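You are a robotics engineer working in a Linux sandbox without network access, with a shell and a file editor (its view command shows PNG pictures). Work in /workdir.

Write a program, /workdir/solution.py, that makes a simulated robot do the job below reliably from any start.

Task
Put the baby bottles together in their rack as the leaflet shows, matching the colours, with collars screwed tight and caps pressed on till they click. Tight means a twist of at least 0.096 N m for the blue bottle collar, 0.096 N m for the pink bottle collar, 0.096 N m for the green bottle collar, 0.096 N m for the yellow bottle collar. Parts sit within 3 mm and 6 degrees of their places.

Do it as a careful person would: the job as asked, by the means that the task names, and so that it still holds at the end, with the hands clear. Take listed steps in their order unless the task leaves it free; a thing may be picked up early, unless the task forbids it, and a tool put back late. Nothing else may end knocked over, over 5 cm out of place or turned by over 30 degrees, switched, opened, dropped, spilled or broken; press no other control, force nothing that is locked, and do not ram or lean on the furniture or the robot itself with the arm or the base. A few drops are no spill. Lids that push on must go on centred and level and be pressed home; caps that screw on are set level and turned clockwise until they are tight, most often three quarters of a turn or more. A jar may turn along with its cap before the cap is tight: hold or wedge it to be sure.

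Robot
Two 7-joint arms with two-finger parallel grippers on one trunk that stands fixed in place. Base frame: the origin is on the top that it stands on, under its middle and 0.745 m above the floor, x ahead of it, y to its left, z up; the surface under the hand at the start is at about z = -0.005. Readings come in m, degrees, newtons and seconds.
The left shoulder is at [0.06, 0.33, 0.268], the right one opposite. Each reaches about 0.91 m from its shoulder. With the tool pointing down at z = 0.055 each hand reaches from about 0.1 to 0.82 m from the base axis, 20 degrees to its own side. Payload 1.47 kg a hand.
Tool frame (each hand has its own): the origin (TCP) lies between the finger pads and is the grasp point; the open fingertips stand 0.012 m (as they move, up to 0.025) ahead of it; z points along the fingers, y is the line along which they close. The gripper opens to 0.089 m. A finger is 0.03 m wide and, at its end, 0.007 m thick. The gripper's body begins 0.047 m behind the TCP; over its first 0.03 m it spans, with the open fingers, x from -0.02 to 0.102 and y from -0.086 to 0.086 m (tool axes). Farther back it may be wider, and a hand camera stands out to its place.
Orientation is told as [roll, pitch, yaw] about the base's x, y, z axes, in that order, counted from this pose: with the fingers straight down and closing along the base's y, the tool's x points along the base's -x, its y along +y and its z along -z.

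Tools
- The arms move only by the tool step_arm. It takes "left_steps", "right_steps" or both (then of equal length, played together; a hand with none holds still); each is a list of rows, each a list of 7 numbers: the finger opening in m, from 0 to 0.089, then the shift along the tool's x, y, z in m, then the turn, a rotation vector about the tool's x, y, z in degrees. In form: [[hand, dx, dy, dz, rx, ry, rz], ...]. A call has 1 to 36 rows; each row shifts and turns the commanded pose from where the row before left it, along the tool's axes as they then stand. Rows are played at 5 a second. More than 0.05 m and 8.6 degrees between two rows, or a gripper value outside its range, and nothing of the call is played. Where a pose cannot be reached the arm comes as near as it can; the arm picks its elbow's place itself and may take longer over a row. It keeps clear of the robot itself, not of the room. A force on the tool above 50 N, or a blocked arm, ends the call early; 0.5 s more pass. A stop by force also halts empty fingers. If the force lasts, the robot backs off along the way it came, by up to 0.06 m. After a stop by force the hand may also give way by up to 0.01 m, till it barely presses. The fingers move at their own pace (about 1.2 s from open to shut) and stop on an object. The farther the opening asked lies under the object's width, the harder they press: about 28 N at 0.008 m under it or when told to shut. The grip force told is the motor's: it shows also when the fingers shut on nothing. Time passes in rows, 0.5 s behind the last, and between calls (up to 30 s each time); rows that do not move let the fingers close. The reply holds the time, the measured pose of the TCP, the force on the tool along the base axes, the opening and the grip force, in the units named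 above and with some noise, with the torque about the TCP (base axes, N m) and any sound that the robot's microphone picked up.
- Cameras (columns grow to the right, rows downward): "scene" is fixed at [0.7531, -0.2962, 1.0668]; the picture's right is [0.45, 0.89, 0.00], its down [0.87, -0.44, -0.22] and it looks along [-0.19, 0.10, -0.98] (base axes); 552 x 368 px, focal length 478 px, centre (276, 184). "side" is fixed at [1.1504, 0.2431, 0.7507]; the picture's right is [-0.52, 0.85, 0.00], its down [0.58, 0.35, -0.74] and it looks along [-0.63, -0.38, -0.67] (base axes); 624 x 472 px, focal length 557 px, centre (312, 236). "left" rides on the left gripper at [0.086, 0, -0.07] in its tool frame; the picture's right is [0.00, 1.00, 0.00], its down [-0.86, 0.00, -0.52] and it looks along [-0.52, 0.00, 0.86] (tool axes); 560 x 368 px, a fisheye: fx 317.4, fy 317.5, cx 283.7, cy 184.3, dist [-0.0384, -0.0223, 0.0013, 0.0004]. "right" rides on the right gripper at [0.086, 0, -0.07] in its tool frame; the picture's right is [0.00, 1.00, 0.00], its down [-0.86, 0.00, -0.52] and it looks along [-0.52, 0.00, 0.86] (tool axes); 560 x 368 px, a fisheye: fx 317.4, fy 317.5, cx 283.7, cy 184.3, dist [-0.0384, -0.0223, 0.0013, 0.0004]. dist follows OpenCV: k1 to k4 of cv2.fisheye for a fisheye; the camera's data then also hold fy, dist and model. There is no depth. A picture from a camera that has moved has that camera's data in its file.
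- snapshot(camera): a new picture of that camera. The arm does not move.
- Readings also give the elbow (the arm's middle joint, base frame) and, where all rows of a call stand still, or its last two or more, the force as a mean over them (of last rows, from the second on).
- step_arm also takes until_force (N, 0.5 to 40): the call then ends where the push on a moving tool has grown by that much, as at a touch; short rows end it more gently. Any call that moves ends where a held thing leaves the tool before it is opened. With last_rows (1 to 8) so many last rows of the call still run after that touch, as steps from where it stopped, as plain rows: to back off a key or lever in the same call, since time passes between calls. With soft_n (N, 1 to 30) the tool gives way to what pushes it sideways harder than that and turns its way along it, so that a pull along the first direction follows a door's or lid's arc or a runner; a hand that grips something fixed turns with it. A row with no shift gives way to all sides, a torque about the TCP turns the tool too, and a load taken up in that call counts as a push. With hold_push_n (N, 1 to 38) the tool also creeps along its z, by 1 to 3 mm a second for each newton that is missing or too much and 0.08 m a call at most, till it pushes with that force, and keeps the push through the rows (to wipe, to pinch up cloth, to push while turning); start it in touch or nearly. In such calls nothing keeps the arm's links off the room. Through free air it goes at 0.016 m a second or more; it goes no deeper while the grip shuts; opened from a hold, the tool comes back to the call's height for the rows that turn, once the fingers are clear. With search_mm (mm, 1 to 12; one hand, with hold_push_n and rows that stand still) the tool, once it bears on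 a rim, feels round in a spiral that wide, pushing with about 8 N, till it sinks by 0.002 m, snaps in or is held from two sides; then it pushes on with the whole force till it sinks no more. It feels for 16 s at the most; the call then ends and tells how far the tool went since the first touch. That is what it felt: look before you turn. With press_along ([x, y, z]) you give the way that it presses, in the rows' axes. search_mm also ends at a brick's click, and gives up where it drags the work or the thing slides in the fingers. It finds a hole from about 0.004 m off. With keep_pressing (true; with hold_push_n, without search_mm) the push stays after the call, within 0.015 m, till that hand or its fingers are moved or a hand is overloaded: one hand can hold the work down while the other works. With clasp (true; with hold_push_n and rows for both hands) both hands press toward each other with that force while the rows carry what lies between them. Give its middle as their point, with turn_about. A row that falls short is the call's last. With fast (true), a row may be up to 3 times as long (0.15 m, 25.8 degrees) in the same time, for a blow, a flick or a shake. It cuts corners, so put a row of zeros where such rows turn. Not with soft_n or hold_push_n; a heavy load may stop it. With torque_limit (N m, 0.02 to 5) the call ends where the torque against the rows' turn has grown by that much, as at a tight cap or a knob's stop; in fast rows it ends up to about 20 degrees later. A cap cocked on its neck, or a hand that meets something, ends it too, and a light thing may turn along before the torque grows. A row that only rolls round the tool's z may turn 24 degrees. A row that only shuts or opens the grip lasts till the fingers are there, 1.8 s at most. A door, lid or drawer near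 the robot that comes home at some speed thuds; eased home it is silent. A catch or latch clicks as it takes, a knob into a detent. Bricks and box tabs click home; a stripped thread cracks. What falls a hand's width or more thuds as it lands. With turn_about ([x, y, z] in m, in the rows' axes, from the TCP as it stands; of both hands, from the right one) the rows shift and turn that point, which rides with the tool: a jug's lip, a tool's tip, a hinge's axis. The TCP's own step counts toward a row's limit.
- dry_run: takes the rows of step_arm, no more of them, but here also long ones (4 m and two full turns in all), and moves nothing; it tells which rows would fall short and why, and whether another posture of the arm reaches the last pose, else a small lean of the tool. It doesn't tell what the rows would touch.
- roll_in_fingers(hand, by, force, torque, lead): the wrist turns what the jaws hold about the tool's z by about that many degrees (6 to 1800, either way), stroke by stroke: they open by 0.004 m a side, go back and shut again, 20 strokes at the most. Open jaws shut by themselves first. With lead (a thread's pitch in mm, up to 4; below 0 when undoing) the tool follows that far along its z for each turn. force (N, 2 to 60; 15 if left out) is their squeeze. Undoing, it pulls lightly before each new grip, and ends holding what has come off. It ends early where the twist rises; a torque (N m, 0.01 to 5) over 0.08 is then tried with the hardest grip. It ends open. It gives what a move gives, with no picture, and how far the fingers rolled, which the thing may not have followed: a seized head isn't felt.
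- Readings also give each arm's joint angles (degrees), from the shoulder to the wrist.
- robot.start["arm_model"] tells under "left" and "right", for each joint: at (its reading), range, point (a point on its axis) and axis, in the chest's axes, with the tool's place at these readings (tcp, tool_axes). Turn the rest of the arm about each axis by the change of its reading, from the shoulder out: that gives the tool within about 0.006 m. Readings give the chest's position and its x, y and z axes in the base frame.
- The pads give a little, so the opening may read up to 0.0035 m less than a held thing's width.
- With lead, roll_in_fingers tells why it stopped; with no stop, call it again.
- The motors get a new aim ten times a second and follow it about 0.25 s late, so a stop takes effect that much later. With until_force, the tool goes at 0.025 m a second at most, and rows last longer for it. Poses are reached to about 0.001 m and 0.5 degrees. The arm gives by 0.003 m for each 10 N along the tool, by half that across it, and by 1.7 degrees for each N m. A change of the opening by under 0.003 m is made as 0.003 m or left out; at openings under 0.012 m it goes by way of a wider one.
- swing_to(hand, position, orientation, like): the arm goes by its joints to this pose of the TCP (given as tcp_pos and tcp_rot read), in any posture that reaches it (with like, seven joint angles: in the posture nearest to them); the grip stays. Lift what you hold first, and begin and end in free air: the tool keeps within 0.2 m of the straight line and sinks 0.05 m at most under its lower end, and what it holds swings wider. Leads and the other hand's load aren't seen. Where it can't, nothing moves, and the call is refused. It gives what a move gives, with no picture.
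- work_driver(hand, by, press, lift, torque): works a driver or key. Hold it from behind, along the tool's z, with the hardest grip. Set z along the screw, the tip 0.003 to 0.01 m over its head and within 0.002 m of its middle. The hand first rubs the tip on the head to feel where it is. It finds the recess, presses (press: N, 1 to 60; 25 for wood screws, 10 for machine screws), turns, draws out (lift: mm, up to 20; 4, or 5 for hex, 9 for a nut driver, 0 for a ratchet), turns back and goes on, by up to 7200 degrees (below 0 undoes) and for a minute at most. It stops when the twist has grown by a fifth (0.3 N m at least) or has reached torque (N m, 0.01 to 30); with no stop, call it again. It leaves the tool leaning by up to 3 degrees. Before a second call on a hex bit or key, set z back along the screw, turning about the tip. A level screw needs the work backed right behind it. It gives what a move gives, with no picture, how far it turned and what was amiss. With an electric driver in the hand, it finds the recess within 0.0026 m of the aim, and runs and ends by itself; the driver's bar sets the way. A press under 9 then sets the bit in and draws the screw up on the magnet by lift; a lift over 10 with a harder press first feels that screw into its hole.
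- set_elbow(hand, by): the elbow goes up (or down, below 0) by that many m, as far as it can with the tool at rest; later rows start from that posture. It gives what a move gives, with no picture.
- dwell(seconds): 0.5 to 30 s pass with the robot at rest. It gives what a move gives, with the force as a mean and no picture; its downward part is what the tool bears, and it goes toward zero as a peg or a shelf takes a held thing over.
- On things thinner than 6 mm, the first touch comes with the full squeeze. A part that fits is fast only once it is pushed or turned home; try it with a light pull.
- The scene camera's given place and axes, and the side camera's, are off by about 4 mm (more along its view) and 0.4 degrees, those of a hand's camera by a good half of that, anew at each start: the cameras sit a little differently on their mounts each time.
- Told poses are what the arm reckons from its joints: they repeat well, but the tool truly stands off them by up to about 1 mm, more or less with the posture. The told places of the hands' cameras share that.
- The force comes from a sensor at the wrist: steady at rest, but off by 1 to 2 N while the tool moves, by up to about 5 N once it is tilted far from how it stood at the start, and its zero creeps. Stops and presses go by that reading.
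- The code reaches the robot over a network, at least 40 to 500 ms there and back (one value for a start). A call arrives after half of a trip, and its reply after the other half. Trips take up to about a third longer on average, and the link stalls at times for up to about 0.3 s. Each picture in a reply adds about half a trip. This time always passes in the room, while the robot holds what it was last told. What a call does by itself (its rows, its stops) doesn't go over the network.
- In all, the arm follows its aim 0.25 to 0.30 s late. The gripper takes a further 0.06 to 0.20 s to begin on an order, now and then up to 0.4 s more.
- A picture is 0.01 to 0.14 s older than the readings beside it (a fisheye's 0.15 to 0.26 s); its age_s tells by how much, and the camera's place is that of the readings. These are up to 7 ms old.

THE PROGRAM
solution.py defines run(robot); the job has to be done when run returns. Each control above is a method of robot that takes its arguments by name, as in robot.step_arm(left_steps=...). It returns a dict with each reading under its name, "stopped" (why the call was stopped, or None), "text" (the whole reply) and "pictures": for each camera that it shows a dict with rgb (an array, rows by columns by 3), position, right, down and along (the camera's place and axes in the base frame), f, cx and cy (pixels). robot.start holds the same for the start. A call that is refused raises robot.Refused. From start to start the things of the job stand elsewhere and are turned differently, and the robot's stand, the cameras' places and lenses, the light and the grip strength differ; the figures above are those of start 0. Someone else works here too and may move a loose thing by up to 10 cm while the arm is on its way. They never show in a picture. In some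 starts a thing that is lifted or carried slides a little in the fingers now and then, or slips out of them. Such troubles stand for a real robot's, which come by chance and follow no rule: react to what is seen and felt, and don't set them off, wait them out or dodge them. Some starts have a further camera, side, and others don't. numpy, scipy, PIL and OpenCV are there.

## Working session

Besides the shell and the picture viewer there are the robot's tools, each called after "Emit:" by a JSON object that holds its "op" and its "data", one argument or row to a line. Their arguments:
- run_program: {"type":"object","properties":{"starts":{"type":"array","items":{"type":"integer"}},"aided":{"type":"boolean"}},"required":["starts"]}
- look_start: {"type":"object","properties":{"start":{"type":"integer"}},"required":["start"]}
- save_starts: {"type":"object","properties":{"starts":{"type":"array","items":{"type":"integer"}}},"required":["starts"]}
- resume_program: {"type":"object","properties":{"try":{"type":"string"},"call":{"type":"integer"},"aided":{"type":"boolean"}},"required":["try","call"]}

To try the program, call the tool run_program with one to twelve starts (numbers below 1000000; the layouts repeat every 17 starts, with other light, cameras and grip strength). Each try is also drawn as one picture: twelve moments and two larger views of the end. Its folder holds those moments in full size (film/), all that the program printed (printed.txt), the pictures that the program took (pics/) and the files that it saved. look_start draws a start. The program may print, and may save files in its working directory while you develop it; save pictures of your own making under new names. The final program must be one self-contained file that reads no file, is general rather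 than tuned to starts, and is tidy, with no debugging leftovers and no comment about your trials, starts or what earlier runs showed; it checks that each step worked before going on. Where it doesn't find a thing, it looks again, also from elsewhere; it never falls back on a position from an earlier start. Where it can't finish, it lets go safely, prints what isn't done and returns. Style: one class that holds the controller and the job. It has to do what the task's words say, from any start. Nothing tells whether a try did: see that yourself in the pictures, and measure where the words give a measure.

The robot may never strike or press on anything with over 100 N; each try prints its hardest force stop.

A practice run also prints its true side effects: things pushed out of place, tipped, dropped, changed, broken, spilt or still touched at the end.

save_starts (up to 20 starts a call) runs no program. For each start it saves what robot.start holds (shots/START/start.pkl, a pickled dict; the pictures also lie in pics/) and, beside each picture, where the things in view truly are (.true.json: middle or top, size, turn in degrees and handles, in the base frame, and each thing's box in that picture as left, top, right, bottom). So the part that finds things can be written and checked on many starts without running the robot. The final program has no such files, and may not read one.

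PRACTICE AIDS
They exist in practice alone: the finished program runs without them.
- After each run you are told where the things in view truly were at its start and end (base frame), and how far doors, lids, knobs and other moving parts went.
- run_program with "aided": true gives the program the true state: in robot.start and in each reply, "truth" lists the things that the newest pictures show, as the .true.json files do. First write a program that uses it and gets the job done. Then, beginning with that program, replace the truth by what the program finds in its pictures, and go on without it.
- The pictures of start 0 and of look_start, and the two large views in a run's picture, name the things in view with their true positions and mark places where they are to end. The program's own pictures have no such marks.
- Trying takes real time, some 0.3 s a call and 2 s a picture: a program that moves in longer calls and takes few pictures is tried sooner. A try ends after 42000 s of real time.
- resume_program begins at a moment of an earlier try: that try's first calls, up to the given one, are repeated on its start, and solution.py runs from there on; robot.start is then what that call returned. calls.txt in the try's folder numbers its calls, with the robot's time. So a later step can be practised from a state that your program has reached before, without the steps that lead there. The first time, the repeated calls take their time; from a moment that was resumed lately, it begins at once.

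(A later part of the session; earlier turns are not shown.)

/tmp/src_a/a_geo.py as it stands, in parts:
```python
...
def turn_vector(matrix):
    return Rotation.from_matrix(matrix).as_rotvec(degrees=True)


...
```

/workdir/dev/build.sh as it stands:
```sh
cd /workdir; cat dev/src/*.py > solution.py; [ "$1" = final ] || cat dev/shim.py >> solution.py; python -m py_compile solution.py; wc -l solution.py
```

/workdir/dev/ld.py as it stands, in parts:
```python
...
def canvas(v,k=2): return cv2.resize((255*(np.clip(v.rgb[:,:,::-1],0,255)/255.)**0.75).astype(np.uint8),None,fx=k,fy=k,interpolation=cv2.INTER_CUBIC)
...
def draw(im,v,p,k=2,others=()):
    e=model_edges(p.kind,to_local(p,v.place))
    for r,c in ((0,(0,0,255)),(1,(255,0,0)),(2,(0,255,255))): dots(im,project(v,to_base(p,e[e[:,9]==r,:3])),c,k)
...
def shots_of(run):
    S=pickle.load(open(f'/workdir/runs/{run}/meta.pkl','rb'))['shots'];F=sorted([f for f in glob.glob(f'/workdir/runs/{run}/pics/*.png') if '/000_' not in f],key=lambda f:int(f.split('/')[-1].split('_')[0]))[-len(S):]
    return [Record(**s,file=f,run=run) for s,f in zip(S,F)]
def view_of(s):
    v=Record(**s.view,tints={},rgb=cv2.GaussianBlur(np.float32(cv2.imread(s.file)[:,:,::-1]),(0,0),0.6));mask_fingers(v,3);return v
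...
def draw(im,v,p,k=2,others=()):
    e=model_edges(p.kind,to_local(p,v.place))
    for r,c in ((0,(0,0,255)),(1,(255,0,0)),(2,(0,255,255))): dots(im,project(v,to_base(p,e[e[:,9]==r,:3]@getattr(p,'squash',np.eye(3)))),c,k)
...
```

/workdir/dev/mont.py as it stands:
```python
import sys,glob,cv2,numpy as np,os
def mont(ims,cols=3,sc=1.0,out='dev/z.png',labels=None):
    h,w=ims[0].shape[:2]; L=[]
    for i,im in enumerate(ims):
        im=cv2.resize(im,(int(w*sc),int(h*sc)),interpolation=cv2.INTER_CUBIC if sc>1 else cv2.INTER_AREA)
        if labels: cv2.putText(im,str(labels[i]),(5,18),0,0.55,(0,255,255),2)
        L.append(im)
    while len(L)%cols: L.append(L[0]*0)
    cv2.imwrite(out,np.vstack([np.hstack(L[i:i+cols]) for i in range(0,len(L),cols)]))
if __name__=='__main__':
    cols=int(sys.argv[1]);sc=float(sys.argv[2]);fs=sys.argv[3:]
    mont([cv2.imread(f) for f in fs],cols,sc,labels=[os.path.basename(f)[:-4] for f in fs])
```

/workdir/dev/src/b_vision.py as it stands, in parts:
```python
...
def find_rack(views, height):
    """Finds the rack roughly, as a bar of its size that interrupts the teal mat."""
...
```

```bash
cd /workdir && sed -n 305,370p dev/src/e_job.py; cat dev/shim.py; cat dev/ld.py; cat dev/t_plan.py; cat dev/lg.sh; cat dev/ed.py
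```

```text
        """Takes a picture from as near to each of these places as the arm can safely get."""
        self.use(hand)
        self.grip(OPEN)
        side, views = self.arm.side, []
        changes = grid((0, -0.05, 0.05, 0.1), (0, -0.06, 0.06, 0.12, 0.2), (0, 0.05), (0, -25, 25), (0, -15, 15))
        for place in places:
            x, y, z, yaws, pitches = (place + changes).T
            axes = self.rack.axes @ tool_axes(side * yaws, pitches)
            cameras = to_base(self.rack, np.stack([x, side * y, z - RACK_HEIGHT], axis=1))
            costs = np.abs(changes) @ (300, 300, 300, 0.6, 1)
            if way := self.plan(hand, Record(place=cameras - axes @ CAMERA_IN_TOOL, axes=axes), costs, OPEN):
                self.travel(way.pose)
                views.append(self.look())
        return views

    def look(self):
        self.call("dwell", seconds=0.5)
        self.unloaded = self.reading("contact_force")[2]
        picture = self.robot.snapshot(camera=self.hand)["pictures"][self.hand]
        view = make_view(picture, self.hand, self.tool, self.reading("width"))
        view.white = self.arm.white
        if self.arm.mounting.any():
            mount(view, self.arm.mounting)
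            mask_fingers(view, 3)
        return view

    def follow(self, part, views, others):
        """Refines a part's pose as the hand nears it, and makes sure that it is still there."""
        latest = fit(part, views[-1:], SLIDING, (8, 5, 3, 2, 2), others)
        if latest.score < GONE[part.kind] or np.linalg.norm(latest.place - part.place) > 0.01:
            raise RuntimeError("it is no longer where it was")
        every = part.views[:4] + views[-2:]
        part = settle(fit(part, every, (0.003, 0.003, 0.003, 5, 5, 5), (8, 5, 3, 2, 2), others), every, self.mat, others)
        return fit(part, views, SLIDING, (6, 4, 2, 2), others)

    def see_held(self, view):
        """Notes how the part sits in the fingers if it clearly slid down or turned there."""
        axes, closing = self.tool.axes, self.held.axes[1]
        squeezed = max(1 - self.reading("width") / self.held.grip.width, 0)
        part = changed(absolute(self.tool, self.held), squash=np.eye(3) - squeezed * np.outer(closing, closing))
        score = fit(part, [view], (0.0005, 0.0005, 0.0005, 0, 0, 0), (3, 2, 2), axes=axes).score + 0.15
        for swing in (0, 5):
            slid = fit(part, [view], (0, 0.001, 0.005, 0, swing, 0), (20, 14, 8, 5, 3, 2, 2), axes=axes)
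            if slid.score > score:
                self.held = changed(relative(self.tool, slid), squash=np.eye(3))
            score = max(score, slid.score) + 0.08

    def see_place(self, colour, views):
        """Makes sure that the rack is where it was, and gives the place of the foot of this colour's bottle."""
        placed = self.seated(COLOURS)
        rack = fit(self.rack, views, (0.002, 0.002, 0, 0, 0, 1), (6, 4, 2, 2), self.parts(*placed), riders=placed)
        if rack.score < GONE["rack"]:
            raise RuntimeError("the rack is no longer where it was")
        self.rack = rack
        if not (stack := self.seated([colour])):
            return self.seat("bottle", colour).place
        bottle = fit(stack[0], views, (0.001, 0.001, 0, 0, 0, 0), (4, 3, 2, 2), self.parts(*stack), riders=stack[1:])
        if bottle.score < GONE["bottle"]:
            raise RuntimeError("the bottle is no longer where it was")
        return bottle.place

    def examine(self, kind, colour):
        """Looks at a placed part from two sides, and takes it for loose again unless it sits right."""
        foot, views = self.seat("bottle", colour).place, []
        if self.reach(self.hand, foot) > 0.62:
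            self.use(min(SIDES, key=lambda hand: self.reach(hand, foot)))


# ---------------------------------------------------------------- development shim
import pickle as _pk, sys as _sys, time as _tm, traceback as _tb
np.set_printoptions(precision=4, suppress=True, linewidth=250)
_fit, _Base = fit, BottleAssembly
_D = Record(log=None, truth=None, shots=[], job=None, n=0, fits=[], states={})
def _log(*a): print(*a, file=_D.log, flush=True)
def _bare(p): return changed(p, views=[])
def _stack():
    f, names = _sys._getframe(2), []
    while f:
        if 'self' in f.f_locals and f.f_locals['self'] is _D.job and f.f_code.co_name not in ('call', 'play', 'run', 'attempt', 'assemble', 'bring') and names[-1:] != [f.f_code.co_name]: names.append(f.f_code.co_name)
        f = f.f_back
    return '.'.join(names[::-1])
def _true(p):
    T = _D.truth
    T = (T['things'] if isinstance(T, dict) else T) or []
    L = [t for t in T if t['name'].split()[-1] == p.kind and (p.kind == 'teat' or t['name'].startswith(p.colour))]
    return min(L, key=lambda t: np.linalg.norm(middle(p) - t['centre']), default=None)
def _desc(p):
    s = f"{p.kind} {getattr(p, 'colour', '')} {middle(p)} tilt {angle_between(p.axes[:, 2], Z):.1f} score {getattr(p, 'score', 0):.2f}"
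    if p.kind == 'rack': return s + f' yaw {turn_vector(p.axes)[2]:.2f}'
    t = _true(p)
    return s + (f" ERR {np.round((middle(p) - t['centre']) * 1000, 1)} truetilt {t['tilt']} yaw {t['yaw']}" if t else '')
def fit(thing, views, *a, **k):
    p = _fit(thing, views, *a, **k); who = _sys._getframe(1).f_code.co_name
    if who in ('follow', 'see_held', 'see_place', 'examine', 'prepare'): _log('    fit', who, _desc(p))
    return p
class BottleAssembly(_Base):
    def call(s, control, **k):
        where = _stack()
        try: return super().call(control, **k)
        finally:
            L, h = s.readings, s.hand; _D.n += 1
            extra = [l for l in L['text'].split('\n') if not l.startswith(('left_', 'right_', 'chest', 'time', 'stops so', 'stopped in', 'left joints a', 'right joints a'))]
            if any('leant' in l or 'thud' in l or 'crack' in l for l in extra): print('!!', L['time'], where, extra)
            if control != 'dwell' or extra:
                _log(_D.n, f"t{L['time']}", where, h[0], L[h + '_tcp_pos'], L[h + '_tcp_rot'], 'F', L[h + '_contact_force'], 'Tz', L[h + '_torque'][2], 'w', L[h + '_width'], L[h + '_gripper_force'], 'q', np.round(L[h + '_joint angles']).astype(int).tolist(), L['stopped'] or '', extra or '')
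    def look(s):
        robot = s.robot
        class Spy:
            def __getattr__(_, n): return getattr(robot, n)
            def snapshot(_, **k):
                r = robot.snapshot(**k); _D.truth = r.get('truth'); _D.n += 1; return r
        s.robot = Spy()
        try: v = super().look()
        finally: s.robot = robot
        _D.shots.append(dict(n=_D.n, where=_stack(), view={k: np.copy(x) if k == 'white' else x for k, x in vars(v).items() if k not in ('rgb', 'free', 'tints')}, tool=s.tool, held=s.held and _bare(s.held), rack=s.rack, mat=s.mat, parts=[_bare(p) for p in s.parts()], truth=_D.truth, job=getattr(s, 'job', None)))
        return v
    def attempt(s, kind, colour):
        s.job = (kind, colour); _log('=====', kind, colour, 'call', _D.n)
        _D.states[_D.n] = _pk.dumps({k: [_bare(p) for p in x] if k == 'loose' else x and _bare(x) if k == 'held' else x for k, x in vars(s).items() if k not in ('robot', 'readings')})
        return super().attempt(kind, colour)
    def assemble(s, kind, colour):
        try: return super().assemble(kind, colour)
        except RuntimeError as e: _log('MISHAP', e); raise
    def find_parts(s, views):
        r = super().find_parts(views); _log('SURVEY', r, _desc(s.rack), [(a.mounting, a.least_turn) for a in s.arms.values()])
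        for p in s.loose: _log('    ', _desc(p))
        return r
    def pick(s, plan):
        _log('PLAN', plan.hand, _desc(plan.part), f'lean {angle_between(plan.part.axes[:, 2], -plan.pose.axes[:, 2]):.0f} cost {plan.cost:.0f} room {plan.room:.4f} direct {plan.direct}')
        return super().pick(plan)
    def follow(s, *a):
        p = super().follow(*a); _log('    => follow', _desc(p)); return p
def run(robot):
    _D.log = open('log.txt', 'w'); t0 = _tm.time()
    try:
        if 'arm_model' in robot.start: _D.job = BottleAssembly(robot)
        else:
            name, n = open('/workdir/dev/resume.txt').read().split(); _D.job = j = BottleAssembly.__new__(BottleAssembly); _D.n = int(n)
            vars(j).update(_pk.loads(_pk.load(open(f'/workdir/runs/{name}/meta.pkl', 'rb'))['states'][int(n)])); j.robot, j.readings, j.prepare = robot, robot.start, lambda: None
        _D.job.run()
    except Exception: print(_tb.format_exc()[-900:]); _log(_tb.format_exc())
    finally:
        _pk.dump(dict(shots=_D.shots, states=_D.states), open('meta.pkl', 'wb')); print(f'[{_tm.time() - t0:.0f}s real, cpu {_tm.process_time():.0f}]')
import pickle,sys,glob,numpy as np,cv2
sys.path.insert(0,'/workdir/dev')
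from mont import mont
for f in sorted(glob.glob('/workdir/dev/src/*.py')): exec(compile(open(f).read(),f,'exec'))
np.set_printoptions(precision=4,suppress=True,linewidth=180)
def things(p):
    T=p['truth']; return T['things'] if isinstance(T,dict) else T
def toolpose(p):
    h=p['cam'];r=p['read']; return np.array(r[h+'_tcp_pos']),Rotation.from_euler('xyz',r[h+'_tcp_rot'],degrees=True).as_matrix()@TOOL_DOWN
def canvas(v,k=2): return cv2.resize((255*(np.clip(v.rgb[:,:,::-1],0,255)/255.)**0.75).astype(np.uint8),None,fx=k,fy=k,interpolation=cv2.INTER_CUBIC)
def dots(im,uv,col=(0,0,255),k=2,r=1):
    for u in uv.reshape(-1,2): cv2.circle(im,(int(round((u[0]*k+(k-1)/2)*8)),int(round((u[1]*k+(k-1)/2)*8))),r*8,col,-1,cv2.LINE_AA,3)
def mkview(p):
    h=p['cam'];t,R=toolpose(p); v=make_view(p,h,Record(place=t,axes=R),p['read'][h+'_width']); v.tag=p['tag']; v.truth=things(p) if p.get('truth') else None; v.tool=Record(place=t,axes=R); return v
def load_survey(d):
    S=[p for p in pickle.load(open(d+'/shots.pkl','rb')) if p['cam'] in SIDES]
    V=[mkview(p) for p in S]
    rack=fit(find_rack(V[:1],0.03),V[:1],[.02,.02,.02,0,0,5],(10,6,4,2,2)); s0=rack.score; racks={};M={}
    for h in SIDES:
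        m=M[h]=np.zeros(6);W=[v for v in V if v.hand==h]
        racks[h]=fit(rack,W,[.02,.02,.02,0,0,5],(14,10,7,5,3,2,2,2),mounting=m)
        for v in W: mask_fingers(v,2)
    T={}
    for v in V:
        for t in v.truth:
            if not any(k[0]==t['name'] and np.linalg.norm(np.array(k[1])-t['centre'])<0.02 for k in T): T[(t['name'],tuple(t['centre']))]=t
    return V,racks,M,list(T.values()),s0
def kindcol(t):
    w=t['name'].split(); return w[-1],('tan' if w[-1]=='teat' else w[0])
def prep(d):
    V,R,M,T,s0=load_survey(d)
    for h in SIDES:
        W=[v for v in V if v.hand==h];w=white_of(R[h],W)
        for v in W: v.white=w
    return V,R,T
def compare(p,T):
    L=[t for t in T if kindcol(t)==(p.kind,p.colour)]
    if not L: return None,np.zeros(3)+9,0
    t=min(L,key=lambda t:np.linalg.norm(middle(p)-t['centre']));return t,(middle(p)-t['centre'])*1000,angle_between(p.axes[:,2],Z)-t['tilt']
def draw(im,v,p,k=2,others=()):
    e=model_edges(p.kind,to_local(p,v.place))
    for r,c in ((0,(0,0,255)),(1,(255,0,0)),(2,(0,255,255))): dots(im,project(v,to_base(p,e[e[:,9]==r,:3])),c,k)
def crop(v,c,parts=(),col=None,r=36,k=4):
    im=canvas(v,k)
    if col: im=cv2.cvtColor(cv2.resize((tint(v,col)*255).astype(np.uint8),None,fx=k,fy=k),cv2.COLOR_GRAY2BGR)
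    for p in parts: draw(im,v,p,k)
    u=project(v,np.array(c))*k; return cv2.getRectSubPix(im,(2*r*k,2*r*k),(int(u[0]),int(u[1])))
def near(V,c,n): 
    c=np.array(c); return sorted([v for v in V if sample(v.free,project(v,c)[None,None])>.5],key=lambda v:np.linalg.norm(v.place-c))[:n]
def arms_of(s): return {h:Record(chest=np.array(s['chest position']),**{k:np.array(v) for k,v in s['arm_model'][h].items()}) for h in SIDES}
def start_of(i): return pickle.load(open(f'/workdir/shots/{i}/start.pkl','rb'))
def fixedview(p):
    v=make_view({**p,'fy':p['f'],'dist':[1/3,2/15,17/315,62/2835]},'fixed',Record(place=np.array([0,0,-50.]),axes=np.eye(3)),0.05);v.free[:]=1;return v
def boxes(im,v,T,B,k=1,col=(0,0,255)):
    for b in B:
        u=project(v,to_base(T,grid(*b)))*k
        for a in range(8):
            for d in (1,2,4):
                if not a&d: cv2.line(im,tuple(u[a].round().astype(int)),tuple(u[a|d].round().astype(int)),col,1)
def shots_of(run):
    S=pickle.load(open(f'/workdir/runs/{run}/meta.pkl','rb'))['shots'];F=sorted([f for f in glob.glob(f'/workdir/runs/{run}/pics/*.png') if '/000_' not in f],key=lambda f:int(f.split('/')[-1].split('_')[0]))[-len(S):]
    return [Record(**s,file=f,run=run) for s,f in zip(S,F)]
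def view_of(s):
    v=Record(**s.view,tints={},rgb=cv2.GaussianBlur(np.float32(cv2.imread(s.file)[:,:,::-1]),(0,0),0.6));mask_fingers(v,3);return v
def truth_of(s): return things(dict(truth=s.truth))
def held_of(s,v):
    p=absolute(s.tool,s.held);w=2*np.abs(to_local(s.tool,v.fingers[0])[:,1]).min();y=s.held.axes[1];p.squash=np.eye(3)-(1-min(w/s.held.grip.width,1))*np.outer(y,y);return p
def draw(im,v,p,k=2,others=()):
    e=model_edges(p.kind,to_local(p,v.place))
    for r,c in ((0,(0,0,255)),(1,(255,0,0)),(2,(0,255,255))): dots(im,project(v,to_base(p,e[e[:,9]==r,:3]@getattr(p,'squash',np.eye(3)))),c,k)
def surveys_of(run):
    """Lists (shots of a survey, the next shot)."""
    S=shots_of(run);R=[];cur=[]
    for i,s in enumerate(S):
        if s.where.endswith('look_from'): cur.append(s)
        elif cur: R.append((cur,s));cur=[]
    return R
def calibrated(run):
    S=shots_of(run);M={}
    for s in S:
        v=s.view
        if not s.where.startswith('prepare'): M[v['hand']]=(np.r_[(v['place']-v['told_place'])@v['told_axes'],turn_vector(v['told_axes'].T@v['axes'])],v['white'])
    def f(s):
        v=view_of(s);mount(v,M[v.hand][0]);v.white=M[v.hand][1];mask_fingers(v,3);return v
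    return f
def all_truth(shots):
    T=[]
    for s in shots[::-1]:
        T+=[t for t in truth_of(s) if not any(u['name']==t['name'] and np.linalg.norm(np.subtract(u['centre'],t['centre']))<.02 for u in T)]
    return T
def job_at(s,q=None):
    """The job's state at a shot."""
    St=pickle.load(open(f'/workdir/runs/{s.run}/meta.pkl','rb'))['states'];j=BottleAssembly.__new__(BottleAssembly);vars(j).update(pickle.loads(St[max([n for n in St if n<=s.n] or [min(St)])]))
    j.hand=h=s.view['hand'];j.held=s.held;j.rack=s.rack;j.mat=s.mat;P=s.parts[:len(s.parts)-bool(s.held)]
    j.loose=[p for p in P if hasattr(p,'score')];j.placed={(k,c) for k in PROFILES for c in COLOURS if any(p.kind==k and np.allclose(p.place,j.seat(k,c).place) for p in P)}
    j.opening=w=2*np.abs(to_local(s.tool,s.view['fingers'][0])[:,1]).min()
    j.readings={h+'_tcp_pos':s.tool.place,h+'_tcp_rot':Rotation.from_matrix(s.tool.axes@TOOL_DOWN).as_euler('xyz',degrees=True),h+'_width':w,h+'_joint angles':q}
    return j
exec(open('dev/ld.py').read())
import time
from multiprocessing import Pool
cv2.setNumThreads(1)
LAY=pickle.load(open('dev/layouts.pkl','rb'))
def one(st,only=False):
    s=start_of(st);j=BottleAssembly(Record(start=s));L=LAY[st];j.rack=L['rack'];j.leaflet=L['leaflet'];t0=time.time()
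    j.rack.place[2]=RACK_HEIGHT+max(t['foot_top_z'][0] for t in L['truth'] if t['tilt']==0)
    j.mat=Record(place=j.rack.place-Z*RACK_HEIGHT,axes=j.rack.axes,limits=np.array([[-.09,.186],[-.357,.357]]))
    for a in j.arms.values(): a.least_turn=least_turn(a,j.leaflet)
    for t in L['truth']:
        k,c=kindcol(t);l=to_local(j.mat,np.array(t['centre']));d=np.abs(j.mat.limits-l[:2,None]);i,sg=np.unravel_index(d.argmin(),(2,2));out=j.mat.axes[:,i]*(2*sg-1) if t['tilt']<45 else -j.mat.axes[:,0]
        ax=np.cos(np.radians(t['tilt']))*Z+np.sin(np.radians(t['tilt']))*out;j.loose.append(Record(kind=k,colour=c,place=t['centre']-ax*PROFILES[k][-1,1]/2,axes=axes_along(ax)))
    if only: return j
    o=f'{st} least {[int(a.least_turn) for a in j.arms.values()]}'
    for k in PROFILES:
        for c in COLOURS:
            try:
                for it in range(4):
                    p=j.choose(j.seat(k,c),0);j.hand=p.hand;j.loose=[q for q in j.loose if q is not p.part];j.held=in_fingers(relative(p.pose,p.part),p.grip)
                    lean=angle_between(p.part.axes[:,2],-p.pose.axes[:,2]);w=j.plan_seating(k,c) if p.direct else None
                    if lean>16 or p.room<.008 or not w: o+=f' | {c[0]}{k[:3]} L{lean:.0f} r{p.room*1000:.0f}'
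                    if w: break
                    w=j.plan_aside(j.seat(k,c));q=let_go(absolute(w.pose,j.held),j.mat);tl=angle_between(q.axes[:,2],Z);o+=f' {"NOSEAT " if p.direct else ""}aside t{tl:.0f} r{w.room*1000:.0f}';j.loose.append(q);j.held=None
                j.placed.add((k,c))
            except RuntimeError as e: o+=f' | {c} {k} FAIL {e}'
            j.held=None
    return o+f' [{time.time()-t0:.0f}s]'
if __name__=='__main__':
    for o in Pool(2).imap(one,map(int,sys.argv[1:]) if sys.argv[1:] else range(17)): print(o,flush=True)
# lg.sh run "kind colour" nth [regex]
awk -v k="===== $2" -v m=$3 '/^=====/{on=0} index($0,k)==1{n++; if(n==m)on=1} on' /workdir/runs/$1/log.txt | grep -E "${4:-.}" | grep -v -E "survey|^     |SURVEY" | sed -E 's/stopped in row/ST/; s/\((right|left) hand\)//; s/ q \[[^]]*\]//; s/the force on the tool/F/; s/; the commanded pose.*//; s/, / /g; s/  +/ /g; s/0\.([0-9]{2})/.\1/g; s/ t[0-9.]+ / /' | cut -c1-${W:-170}
def sub(f,*pairs):
    import glob
    p=glob.glob(f'/workdir/dev/src/{f}*.py')[0] if len(f)==1 else '/workdir/dev/'+f;s=open(p).read()
    for a,b in zip(pairs[::2],pairs[1::2]):
        assert s.count(a)==1,(s.count(a),a[:80]);s=s.replace(a,b)
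    open(p,'w').write(s)
def redef(f,text):
    """Replaces each function or method given in text (appends after the previous one if new)."""
    import glob,re
    p=glob.glob(f'/workdir/dev/src/{f}*.py')[0];s=open(p).read();text=text.strip('\n');ind=text[:len(text)-len(text.lstrip())];end=len(s.rstrip('\n'))
    for d in re.split(r'\n+(?='+ind+'def )',text):
        name=re.match(r'\s*def (\w+)',d)[1];m=re.search(r'^'+ind+'def '+name+r'\(.*(?:\n+'+ind+r' .*)*',s,re.M)
        if m: s=s[:m.start()]+d+s[m.end():];end=m.start()+len(d)
        else: d=('\n\n' if ind else '\n\n\n')+d;s=s[:end]+d+s[end:];end+=len(d)
    open(p,'w').write(s)
```

```bash
cd /workdir && export OMP_NUM_THREADS=1 OPENBLAS_NUM_THREADS=1 && sed -i 's/BottleAssembly(Record(start=s))/BottleAssembly(Record(start=s,Refused=Exception))/' dev/t_plan.py && sh dev/build.sh && timeout 560 python dev/t_plan.py
```

```text
1404 solution.py
0 least [-90, -90] | ycol L23 r18 [12s]
1 least [-90, -3] [14s]
2 least [-90, -90] | pcol L0 r6 [16s]
3 least [11, -90] [17s]
4 least [-90, -90] | pbot L105 r18 aside t90 r18 | pbot L30 r10 | ybot L52 r6 aside t0 r18 | btea L0 r18 aside t0 r18 [19s]
5 least [-90, -90] | btea L7 r18 aside t0 r18 [12s]
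6 least [-42, -90] | bbot L82 r10 aside t90 r18 | bbot L45 r15 aside t0 r18 | ybot L75 r18 aside t90 r18 | ybot L45 r12 aside t0 r16 | ytea L0 r18 aside t0 r18 [15s]
7 least [-90, 12] | pbot L90 r14 aside t90 r18 | pbot L52 r10 aside t0 r18 [15s]
8 least [-90, -90] | btea L0 r18 aside t0 r18 [12s]
9 least [-90, -48] | pbot L15 r18 NOSEAT aside t0 r18 | btea L0 r18 aside t0 r18 | blue cap FAIL there is no room to grip it [15s]
10 least [-90, -90] | ycol L22 r12 [13s]
11 least [-28, -2] [16s]
12 least [-90, -90] | bcap L23 r18 [12s]
13 least [-90, -90] | ptea L38 r18 aside t0 r18 [12s]
14 least [-90, -90] | gbot L82 r8 aside t90 r18 | gbot L53 r18 aside t0 r18 | ptea L0 r7 [21s]
15 least [-90, 1] | ytea L0 r18 aside t0 r18 [14s]
16 least [2, -90] | gtea L22 r18 aside t0 r18 [14s]
```

Emit:
{"op": "run_program", "data": {
  "starts": [6,7,9,11,13,14,15,16],
  "aided": true
}}

```text
start 6: the program ran to its end; ended at 2409 s after 1379 calls; force stops 0; side effects: none; picture: runs/019_start6/film.png
truly, at the start (base frame, m): blue baby bottle middle [0.352, -0.223, 0.016], turned -80.0 degrees; bottle teat middle [0.684, -0.147, 0.021], turned -7.0 degrees; pink baby bottle middle [0.409, 0.159, 0.05], turned 8.0 degrees; bottle teat middle [0.661, 0.038, 0.021], turned 92.0 degrees; green baby bottle middle [0.323, 0.335, 0.041], turned -94.0 degrees; bottle teat middle [0.591, 0.035, 0.021], turned -42.0 degrees; yellow baby bottle middle [0.372, -0.36, 0.016], turned 94.0 degrees; bottle teat middle [0.641, 0.429, 0.016], turned -44.0 degrees; blue bottle collar middle [0.634, 0.252, 0.01], turned 141.0 degrees; blue bottle cap middle [0.509, -0.325, 0.02], turned 88.0 degrees; pink bottle collar middle [0.496, -0.185, 0.01], turned -147.0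 degrees; pink bottle cap middle [0.387, 0.259, 0.019], turned -117.0 degrees; green bottle collar middle [0.667, -0.078, 0.01], turned 72.0 degrees; green bottle cap middle [0.661, -0.29, 0.021], turned 174.0 degrees; yellow bottle collar middle [0.624, 0.333, 0.01], turned -108.0 degrees; yellow bottle cap middle [0.448, 0.383, 0.021], turned -172.0 degrees
truly, at the end (base frame, m): blue baby bottle middle [0.513, -0.074, 0.055], turned -21.0 degrees; bottle teat middle [0.513, -0.074, 0.121], turned 6.0 degrees; pink baby bottle middle [0.508, 0.004, 0.055], turned -116.0 degrees; bottle teat middle [0.503, 0.083, 0.121], turned -169.0 degrees; green baby bottle middle [0.503, 0.083, 0.055], turned -24.0 degrees; bottle teat middle [0.508, 0.003, 0.121], turned -85.0 degrees; yellow baby bottle middle [0.498, 0.159, 0.055], turned -105.0 degrees; bottle teat middle [0.497, 0.159, 0.121], turned 19.0 degrees; blue bottle collar middle [0.513, -0.074, 0.103], turned -10.0 degrees; blue bottle cap middle [0.513, -0.074, 0.128], turned -94.0 degrees; pink bottle collar middle [0.508, 0.004, 0.103], turned 25.0 degrees; pink bottle cap middle [0.508, 0.004, 0.128], turned 170.0 degrees; green bottle collar middle [0.503, 0.083, 0.103], turned -72.0 degrees; green bottle cap middle [0.503, 0.083, 0.128], turned -96.0 degrees; yellow bottle collar middle [0.498, 0.159, 0.103], turned 25.0 degrees; yellow bottle cap middle [0.498, 0.159, 0.128], turned 89.0 degrees
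bottle for the blue place: found no grip that fits its place.
teat for the yellow place: it is no longer where it was.
teat for the yellow place: it is no longer where it was.
All four bottles are put together.
[2764s real, cpu 341]

start 7: the program ran to its end; ended at 1484 s after 848 calls; force stops 0; side effects: none; picture: runs/019_start7/film.png
truly, at the start (base frame, m): blue baby bottle middle [0.397, -0.157, 0.054], turned -73.0 degrees; bottle teat middle [0.708, -0.184, 0.016], turned -58.0 degrees; pink baby bottle middle [0.402, 0.19, 0.02], turned 78.0 degrees; bottle teat middle [0.619, -0.185, 0.025], turned 75.0 degrees; green baby bottle middle [0.601, 0.109, 0.054], turned 174.0 degrees; bottle teat middle [0.574, -0.126, 0.025], turned 78.0 degrees; yellow baby bottle middle [0.434, -0.42, 0.054], turned -22.0 degrees; bottle teat middle [0.78, 0.127, 0.016], turned 137.0 degrees; blue bottle collar middle [0.608, -0.04, 0.014], turned -101.0 degrees; blue bottle cap middle [0.343, -0.356, 0.025], turned 88.0 degrees; pink bottle collar middle [0.444, -0.336, 0.014], turned -30.0 degrees; pink bottle cap middle [0.677, 0.192, 0.025], turned -125.0 degrees; green bottle collar middle [0.55, -0.259, 0.014], turned -146.0 degrees; green bottle cap middle [0.507, -0.486, 0.025], turned -18.0 degrees; yellow bottle collar middle [0.568, 0.206, 0.014], turned 131.0 degrees; yellow bottle cap middle [0.748, -0.037, 0.016], turned -137.0 degrees
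truly, at the end (base frame, m): blue baby bottle middle [0.47, -0.224, 0.059], turned -39.0 degrees; bottle teat middle [0.49, -0.148, 0.125], turned -44.0 degrees; pink baby bottle middle [0.49, -0.148, 0.059], turned -136.0 degrees; bottle teat middle [0.469, -0.224, 0.125], turned 129.0 degrees; green baby bottle middle [0.508, -0.072, 0.059], turned -56.0 degrees; bottle teat middle [0.508, -0.072, 0.125], turned 16.0 degrees; yellow baby bottle middle [0.53, 0.002, 0.059], turned -85.0 degrees; bottle teat middle [0.53, 0.002, 0.125], turned -108.0 degrees; blue bottle collar middle [0.47, -0.224, 0.107], turned 14.0 degrees; blue bottle cap middle [0.47, -0.224, 0.132], turned 158.0 degrees; pink bottle collar middle [0.49, -0.148, 0.107], turned -13.0 degrees; pink bottle cap middle [0.49, -0.148, 0.132], turned 148.0 degrees; green bottle collar middle [0.508, -0.072, 0.107], turned 164.0 degrees; green bottle cap middle [0.508, -0.072, 0.132], turned 101.0 degrees; yellow bottle collar middle [0.53, 0.002, 0.107], turned -106.0 degrees; yellow bottle cap middle [0.53, 0.002, 0.132], turned 154.0 degrees
!! 574.6 pick.approach.move ['the right upper arm leant on something, up to 17 N']
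!! 575.7 pick.look ['the right upper arm leant on something, up to 16 N']
!! 578.6 pick.grip ['the right upper arm leant on something, up to 17 N']
!! 580.3 pick.move ['the right upper arm leant on something, up to 17 N']
!! 582.5 pick.move ['the right upper arm leant on something, up to 6 N']
All four bottles are put together.
[1811s real, cpu 156]

start 9: the program ran to its end; ended at 30 s after 15 calls; force stops 0; side effects: none; picture: runs/019_start9/film.png
truly, at the start (base frame, m): blue baby bottle middle [0.469, -0.064, 0.058], turned 157.0 degrees; bottle teat middle [0.577, -0.461, 0.023], turned -101.0 degrees; pink baby bottle middle [0.523, 0.261, 0.058], turned -60.0 degrees; bottle teat middle [0.638, 0.117, 0.03], turned 2.0 degrees; green baby bottle middle [0.798, 0.14, 0.049], turned -5.0 degrees; bottle teat middle [0.695, -0.031, 0.03], turned 10.0 degrees; yellow baby bottle middle [0.679, -0.436, 0.058], turned -16.0 degrees; bottle teat middle [0.665, 0.29, 0.021], turned -74.0 degrees; blue bottle collar middle [0.697, 0.035, 0.018], turned 83.0 degrees; blue bottle cap middle [0.393, -0.397, 0.025], turned 162.0 degrees; pink bottle collar middle [0.771, -0.177, 0.009], turned -20.0 degrees; pink bottle cap middle [0.48, 0.058, 0.03], turned 121.0 degrees; green bottle collar middle [0.663, -0.223, 0.018], turned 83.0 degrees; green bottle cap middle [0.729, -0.26, 0.026], turned 165.0 degrees; yellow bottle collar middle [0.808, 0.215, 0.009], turned 27.0 degrees; yellow bottle cap middle [0.548, 0.173, 0.03], turned -145.0 degrees
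truly, at the end (base frame, m): blue baby bottle middle [0.469, -0.064, 0.058], turned 157.0 degrees; bottle teat middle [0.577, -0.461, 0.023], turned -101.0 degrees; pink baby bottle middle [0.523, 0.261, 0.058], turned -60.0 degrees; bottle teat middle [0.638, 0.117, 0.03], turned 2.0 degrees; green baby bottle middle [0.798, 0.14, 0.049], turned -5.0 degrees; bottle teat middle [0.695, -0.031, 0.03], turned 10.0 degrees; yellow baby bottle middle [0.679, -0.436, 0.058], turned -16.0 degrees; bottle teat middle [0.665, 0.29, 0.021], turned -74.0 degrees; blue bottle collar middle [0.697, 0.035, 0.018], turned 83.0 degrees; blue bottle cap middle [0.393, -0.397, 0.025], turned 162.0 degrees; pink bottle collar middle [0.771, -0.177, 0.009], turned -20.0 degrees; pink bottle cap middle [0.48, 0.058, 0.03], turned 121.0 degrees; green bottle collar middle [0.663, -0.223, 0.018], turned 83.0 degrees; green bottle cap middle [0.729, -0.26, 0.026], turned 165.0 degrees; yellow bottle collar middle [0.808, 0.215, 0.009], turned 27.0 degrees; yellow bottle cap middle [0.548, 0.173, 0.03], turned -145.0 degrees
Stopped: the rack is not to be seen.
Not done: bottle for the blue place, bottle for the pink place, bottle for the green place, bottle for the yellow place, teat for the blue place, teat for the pink place, teat for the green place, teat for the yellow place, collar for the blue place, collar for the pink place, collar for the green place, collar for the yellow place, cap for the blue place, cap for the pink place, cap for the green place, cap for the yellow place.
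[25s real, cpu 2]

start 11: the program ran to its end; ended at 1400 s after 743 calls; force stops 0; side effects: none; picture: runs/019_start11/film.png
truly, at the start (base frame, m): blue baby bottle middle [0.542, -0.434, 0.056], turned -147.0 degrees; bottle teat middle [0.676, -0.042, 0.019], turned -150.0 degrees; pink baby bottle middle [0.69, 0.043, 0.047], turned -80.0 degrees; bottle teat middle [0.581, -0.12, 0.028], turned 83.0 degrees; green baby bottle middle [0.54, 0.268, 0.056], turned 46.0 degrees; bottle teat middle [0.538, -0.055, 0.028], turned 158.0 degrees; yellow baby bottle middle [0.377, -0.399, 0.056], turned 16.0 degrees; bottle teat middle [0.66, 0.119, 0.028], turned -178.0 degrees; blue bottle collar middle [0.567, 0.05, 0.016], turned -14.0 degrees; blue bottle cap middle [0.518, -0.308, 0.028], turned -70.0 degrees; pink bottle collar middle [0.651, -0.134, 0.012], turned -138.0 degrees; pink bottle cap middle [0.657, 0.295, 0.023], turned 0.0 degrees; green bottle collar middle [0.559, -0.223, 0.016], turned 124.0 degrees; green bottle cap middle [0.353, -0.193, 0.028], turned -129.0 degrees; yellow bottle collar middle [0.369, -0.051, 0.016], turned 21.0 degrees; yellow bottle cap middle [0.378, 0.278, 0.023], turned -156.0 degrees
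truly, at the end (base frame, m): blue baby bottle middle [0.438, -0.179, 0.061], turned 149.0 degrees; bottle teat middle [0.458, -0.025, 0.128], turned -132.0 degrees; pink baby bottle middle [0.446, -0.104, 0.061], turned 92.0 degrees; bottle teat middle [0.438, -0.178, 0.128], turned -11.0 degrees; green baby bottle middle [0.457, -0.025, 0.061], turned -87.0 degrees; bottle teat middle [0.446, -0.104, 0.128], turned 108.0 degrees; yellow baby bottle middle [0.465, 0.054, 0.061], turned -34.0 degrees; bottle teat middle [0.464, 0.054, 0.128], turned -47.0 degrees; blue bottle collar middle [0.438, -0.179, 0.109], turned 126.0 degrees; blue bottle cap middle [0.438, -0.179, 0.134], turned 9.0 degrees; pink bottle collar middle [0.446, -0.104, 0.109], turned -175.0 degrees; pink bottle cap middle [0.446, -0.104, 0.134], turned 171.0 degrees; green bottle collar middle [0.457, -0.025, 0.109], turned 165.0 degrees; green bottle cap middle [0.457, -0.025, 0.134], turned 161.0 degrees; yellow bottle collar middle [0.465, 0.054, 0.109], turned 154.0 degrees; yellow bottle cap middle [0.465, 0.054, 0.134], turned 103.0 degrees
All four bottles are put together.
[1710s real, cpu 86]

start 13: the program ran to its end; ended at 1983 s after 1175 calls; force stops 0; side effects: none; picture: runs/019_start13/film.png
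truly, at the start (base frame, m): blue baby bottle middle [0.62, -0.216, 0.053], turned -56.0 degrees; bottle teat middle [0.74, 0.014, 0.019], turned 72.0 degrees; pink baby bottle middle [0.492, 0.342, 0.053], turned 30.0 degrees; bottle teat middle [0.614, 0.069, 0.024], turned -48.0 degrees; green baby bottle middle [0.451, 0.071, 0.053], turned -97.0 degrees; bottle teat middle [0.623, -0.001, 0.024], turned 124.0 degrees; yellow baby bottle middle [0.532, -0.316, 0.053], turned -179.0 degrees; bottle teat middle [0.416, 0.284, 0.015], turned 5.0 degrees; blue bottle collar middle [0.684, 0.222, 0.013], turned 178.0 degrees; blue bottle cap middle [0.607, -0.318, 0.024], turned 111.0 degrees; pink bottle collar middle [0.756, -0.205, 0.004], turned 64.0 degrees; pink bottle cap middle [0.587, 0.359, 0.024], turned -82.0 degrees; green bottle collar middle [0.638, -0.103, 0.013], turned -56.0 degrees; green bottle cap middle [0.433, -0.301, 0.022], turned -48.0 degrees; yellow bottle collar middle [0.772, 0.096, 0.004], turned 104.0 degrees; yellow bottle cap middle [0.733, 0.301, 0.021], turned -132.0 degrees
truly, at the end (base frame, m): blue baby bottle middle [0.531, -0.105, 0.058], turned -14.0 degrees; bottle teat middle [0.533, -0.028, 0.124], turned 17.0 degrees; pink baby bottle middle [0.533, -0.028, 0.058], turned 141.0 degrees; bottle teat middle [0.532, 0.05, 0.124], turned 173.0 degrees; green baby bottle middle [0.532, 0.051, 0.058], turned -104.0 degrees; bottle teat middle [0.532, -0.106, 0.124], turned 80.0 degrees; yellow baby bottle middle [0.534, 0.127, 0.058], turned 123.0 degrees; bottle teat middle [0.534, 0.127, 0.124], turned 126.0 degrees; blue bottle collar middle [0.531, -0.105, 0.106], turned -3.0 degrees; blue bottle cap middle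 [0.531, -0.105, 0.131], turned -160.0 degrees; pink bottle collar middle [0.533, -0.028, 0.106], turned -27.0 degrees; pink bottle cap middle [0.533, -0.028, 0.131], turned -171.0 degrees; green bottle collar middle [0.532, 0.051, 0.106], turned -27.0 degrees; green bottle cap middle [0.532, 0.051, 0.131], turned 44.0 degrees; yellow bottle collar middle [0.534, 0.127, 0.106], turned -109.0 degrees; yellow bottle cap middle [0.534, 0.127, 0.131], turned 135.0 degrees
!! 103.2 put_in.travel.swing ['heard: thud', 'stopped (right hand): the held thing left the tool; the commanded pose is now the measured one']
bottle for the blue place: it slipped out of the fingers.
bottle for the pink place: it is no longer where it was.
!! 395.0 put_in.travel.swing ['heard: thud', 'stopped (right hand): the held thing left the tool; the commanded pose is now the measured one']
bottle for the blue place: it slipped out of the fingers.
bottle for the blue place: it does not go into its place.
All four bottles are put together.
[2326s real, cpu 182]

start 14: the program ran to its end; ended at 1219 s after 741 calls; force stops 0; side effects: none; picture: runs/019_start14/film.png
truly, at the start (base frame, m): blue baby bottle middle [0.568, -0.309, 0.055], turned -158.0 degrees; bottle teat middle [0.682, -0.309, 0.026], turned 120.0 degrees; pink baby bottle middle [0.457, 0.241, 0.055], turned 171.0 degrees; bottle teat middle [0.575, -0.022, 0.026], turned -93.0 degrees; green baby bottle middle [0.331, 0.287, 0.021], turned -97.0 degrees; bottle teat middle [0.655, 0.002, 0.026], turned 108.0 degrees; yellow baby bottle middle [0.37, -0.285, 0.046], turned 9.0 degrees; bottle teat middle [0.424, -0.037, 0.026], turned 158.0 degrees; blue bottle collar middle [0.633, 0.163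, 0.015], turned -113.0 degrees; blue bottle cap middle [0.718, -0.218, 0.017], turned -125.0 degrees; pink bottle collar middle [0.705, -0.092, 0.01], turned -1.0 degrees; pink bottle cap middle [0.56, 0.28, 0.026], turned -162.0 degrees; green bottle collar middle [0.52, -0.205, 0.015], turned 46.0 degrees; green bottle cap middle [0.477, -0.327, 0.026], turned 135.0 degrees; yellow bottle collar middle [0.732, 0.01, 0.006], turned 138.0 degrees; yellow bottle cap middle [0.687, 0.303, 0.026], turned -143.0 degrees
truly, at the end (base frame, m): blue baby bottle middle [0.499, -0.116, 0.06], turned -76.0 degrees; bottle teat middle [0.498, -0.116, 0.126], turned -148.0 degrees; pink baby bottle middle [0.5, -0.039, 0.06], turned 45.0 degrees; bottle teat middle [0.501, 0.118, 0.126], turned 130.0 degrees; green baby bottle middle [0.331, 0.287, 0.021], turned -97.0 degrees; bottle teat middle [0.655, 0.002, 0.026], turned 108.0 degrees; yellow baby bottle middle [0.501, 0.118, 0.06], turned 47.0 degrees; bottle teat middle [0.5, -0.038, 0.126], turned -27.0 degrees; blue bottle collar middle [0.499, -0.116, 0.108], turned 171.0 degrees; blue bottle cap middle [0.499, -0.116, 0.133], turned -54.0 degrees; pink bottle collar middle [0.5, -0.039, 0.108], turned 32.0 degrees; pink bottle cap middle [0.5, -0.039, 0.133], turned 104.0 degrees; green bottle collar middle [0.52, -0.205, 0.015], turned 46.0 degrees; green bottle cap middle [0.477, -0.327, 0.026], turned 135.0 degrees; yellow bottle collar middle [0.501, 0.118, 0.108], turned 168.0 degrees; yellow bottle cap middle [0.501, 0.118, 0.133], turned 129.0 degrees
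bottle for the green place: there is no room to grip it.
bottle for the green place: there is no room to grip it.
bottle for the green place: there is no room to grip it.
bottle for the green place: there is no room to grip it.
bottle for the green place: there is no room to grip it.
bottle for the green place: there is no room to grip it.
Not done: bottle for the green place, teat for the green place, collar for the green place, cap for the green place.
[1438s real, cpu 103]

start 15: the program ran to its end; ended at 1516 s after 829 calls; force stops 0; side effects: none; picture: runs/019_start15/film.png
truly, at the start (base frame, m): blue baby bottle middle [0.365, -0.196, 0.053], turned 65.0 degrees; bottle teat middle [0.64, -0.408, 0.015], turned -97.0 degrees; pink baby bottle middle [0.338, 0.211, 0.044], turned 119.0 degrees; bottle teat middle [0.562, 0.028, 0.024], turned -26.0 degrees; green baby bottle middle [0.652, 0.122, 0.053], turned 158.0 degrees; bottle teat middle [0.621, -0.007, 0.024], turned 148.0 degrees; yellow baby bottle middle [0.394, -0.37, 0.053], turned -2.0 degrees; bottle teat middle [0.651, 0.31, 0.019], turned 118.0 degrees; blue bottle collar middle [0.576, 0.097, 0.013], turned 96.0 degrees; blue bottle cap middle [0.681, -0.215, 0.015], turned 7.0 degrees; pink bottle collar middle [0.655, -0.136, 0.011], turned 167.0 degrees; pink bottle cap middle [0.484, 0.304, 0.024], turned 90.0 degrees; green bottle collar middle [0.563, -0.209, 0.013], turned 92.0 degrees; green bottle cap middle [0.523, -0.427, 0.022], turned -21.0 degrees; yellow bottle collar middle [0.735, 0.198, 0.004], turned -39.0 degrees; yellow bottle cap middle [0.531, 0.215, 0.024], turned 134.0 degrees
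truly, at the end (base frame, m): blue baby bottle middle [0.46, -0.164, 0.058], turned 38.0 degrees; bottle teat middle [0.46, -0.165, 0.124], turned -73.0 degrees; pink baby bottle middle [0.47, -0.086, 0.058], turned 97.0 degrees; bottle teat middle [0.477, -0.009, 0.124], turned 128.0 degrees; green baby bottle middle [0.477, -0.01, 0.058], turned -45.0 degrees; bottle teat middle [0.47, -0.087, 0.124], turned 30.0 degrees; yellow baby bottle middle [0.488, 0.067, 0.058], turned 2.0 degrees; bottle teat middle [0.487, 0.067, 0.124], turned -135.0 degrees; blue bottle collar middle [0.46, -0.164, 0.106], turned -56.0 degrees; blue bottle cap middle [0.46, -0.164, 0.131], turned 74.0 degrees; pink bottle collar middle [0.47, -0.086, 0.106], turned -133.0 degrees; pink bottle cap middle [0.47, -0.086, 0.131], turned -10.0 degrees; green bottle collar middle [0.477, -0.01, 0.106], turned 42.0 degrees; green bottle cap middle [0.477, -0.01, 0.131], turned 149.0 degrees; yellow bottle collar middle [0.488, 0.067, 0.106], turned 169.0 degrees; yellow bottle cap middle [0.488, 0.067, 0.131], turned 54.0 degrees
!! 331.9 pick.approach.move ['the right upper arm leant on something, up to 12 N']
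All four bottles are put together.
[1841s real, cpu 73]

start 16: the program ran to its end; ended at 1425 s after 792 calls; force stops 0; side effects: none; picture: runs/019_start16/film.png
truly, at the start (base frame, m): blue baby bottle middle [0.476, -0.304, 0.057], turned -134.0 degrees; bottle teat middle [0.584, -0.324, 0.028], turned -160.0 degrees; pink baby bottle middle [0.454, 0.204, 0.057], turned -97.0 degrees; bottle teat middle [0.569, -0.081, 0.028], turned 76.0 degrees; green baby bottle middle [0.385, -0.121, 0.057], turned 65.0 degrees; bottle teat middle [0.617, 0.051, 0.028], turned 11.0 degrees; yellow baby bottle middle [0.683, -0.161, 0.048], turned 17.0 degrees; bottle teat middle [0.682, -0.082, 0.023], turned -108.0 degrees; blue bottle collar middle [0.635, 0.143, 0.017], turned -114.0 degrees; blue bottle cap middle [0.669, -0.367, 0.019], turned 85.0 degrees; pink bottle collar middle [0.674, -0.285, 0.008], turned 138.0 degrees; pink bottle cap middle [0.552, 0.292, 0.028], turned -77.0 degrees; green bottle collar middle [0.598, -0.194, 0.017], turned 83.0 degrees; green bottle cap middle [0.544, -0.44, 0.024], turned -161.0 degrees; yellow bottle collar middle [0.408, 0.109, 0.017], turned -82.0 degrees; yellow bottle cap middle [0.666, 0.278, 0.028], turned -77.0 degrees
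truly, at the end (base frame, m): blue baby bottle middle [0.47, -0.164, 0.062], turned -170.0 degrees; bottle teat middle [0.47, -0.163, 0.128], turned 152.0 degrees; pink baby bottle middle [0.477, -0.089, 0.062], turned 126.0 degrees; bottle teat middle [0.486, -0.008, 0.128], turned 50.0 degrees; green baby bottle middle [0.486, -0.009, 0.062], turned -23.0 degrees; bottle teat middle [0.496, 0.069, 0.128], turned -99.0 degrees; yellow baby bottle middle [0.496, 0.068, 0.062], turned -56.0 degrees; bottle teat middle [0.478, -0.089, 0.128], turned -178.0 degrees; blue bottle collar middle [0.47, -0.164, 0.11], turned 40.0 degrees; blue bottle cap middle [0.47, -0.164, 0.135], turned 163.0 degrees; pink bottle collar middle [0.477, -0.089, 0.11], turned 67.0 degrees; pink bottle cap middle [0.477, -0.089, 0.135], turned -176.0 degrees; green bottle collar middle [0.486, -0.009, 0.11], turned 15.0 degrees; green bottle cap middle [0.486, -0.009, 0.135], turned 29.0 degrees; yellow bottle collar middle [0.496, 0.068, 0.11], turned -163.0 degrees; yellow bottle cap middle [0.496, 0.068, 0.135], turned -177.0 degrees
All four bottles are put together.
[1781s real, cpu 72]
```

```bash
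cd /workdir && cat runs/019_start9/log.txt | cut -c1-220; ls runs/019_start9/pics; python - <<'E'
exec(open('dev/ld.py').read())
S=shots_of('019_start9');V=[view_of(s) for s in S]
ims=[]
r=find_rack(V,0.03);print(r.place,turn_vector(r.axes))
for v in V:
    im=canvas(v,1);draw(im,v,r,1);ims.append(im)
cv2.imwrite('dev/z.png',np.vstack([np.hstack(ims[:2]),np.hstack(ims[2:4])]))
E
```

```text
1 t1.6 prepare.move l [0.3884, 0.0506, 0.3402] [0.0, 0.0, 0.0] F [-0.3, 0.1, 0.1] Tz -0.01 w 0.0888 0.1 q [36, -9, 4, 108, 1, 81, -140]  
2 t3.1 prepare.move r [0.4317, -0.2972, 0.3398] [0.0, -0.1, 0.0] F [-0.2, 0.4, -0.2] Tz -0.01 w 0.0888 0.0 q [81, -43, -52, 117, -33, 93, -143]  
3 t7.2 prepare.use.park.travel.swing r [0.3601, -0.5201, 0.3503] [0.0, 0.0, 160.1] F [0.0, 0.6, -0.1] Tz 0.0 w 0.0888 0.0 q [24, -34, -40, 119, -22, 89, 10]  
4 t12.1 prepare.travel.swing l [0.4203, 0.0504, 0.3299] [0.0, 28.0, -179.7] F [-0.4, -0.1, 0.0] Tz 0.0 w 0.0888 0.1 q [43, -20, 3, 128, -24, 54, 57]  
    fit prepare rack  [ 0.4024 -0.1637  0.0501] tilt 0.0 score 0.26 yaw -7.75
7 t17.1 prepare.travel.swing l [0.4602, -0.1192, 0.3302] [0.0, 27.8, 179.8] F [-0.2, -0.1, 0.2] Tz -0.01 w 0.0888 0.0 q [54, 11, 2, 94, -26, 62, 66]  
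    fit prepare rack  [ 0.7547 -0.0639  0.0447] tilt 0.0 score 0.43 yaw -7.15
10 t22.3 prepare.travel.swing l [0.4607, 0.2195, 0.3303] [0.1, 28.0, -179.9] F [-0.2, 0.1, -0.1] Tz -0.02 w 0.0888 0.0 q [25, -32, -5, 139, -16, 48, 29]  
    fit prepare rack  [ 0.767  -0.0548  0.0228] tilt 0.0 score 0.41 yaw -7.22
13 t27.5 prepare.travel.swing l [0.5798, 0.0505, 0.3304] [-0.2, 28.1, -179.8] F [-0.3, -0.1, 0.0] Tz -0.01 w 0.0888 0.0 q [27, 4, 6, 104, -20, 50, 44]  
    fit prepare rack  [ 0.7726 -0.0424  0.0161] tilt 0.0 score 0.32 yaw -7.06
000_left.json
000_left.png
000_right.json
000_right.png
000_scene.json
000_scene.png
000_side.json
000_side.png
008_left.json
008_left.png
011_left.json
011_left.png
015_left.json
015_left.png
019_left.json
019_left.png
[ 0.77  -0.033  0.03 ] [ 0.  0. -8.]
```

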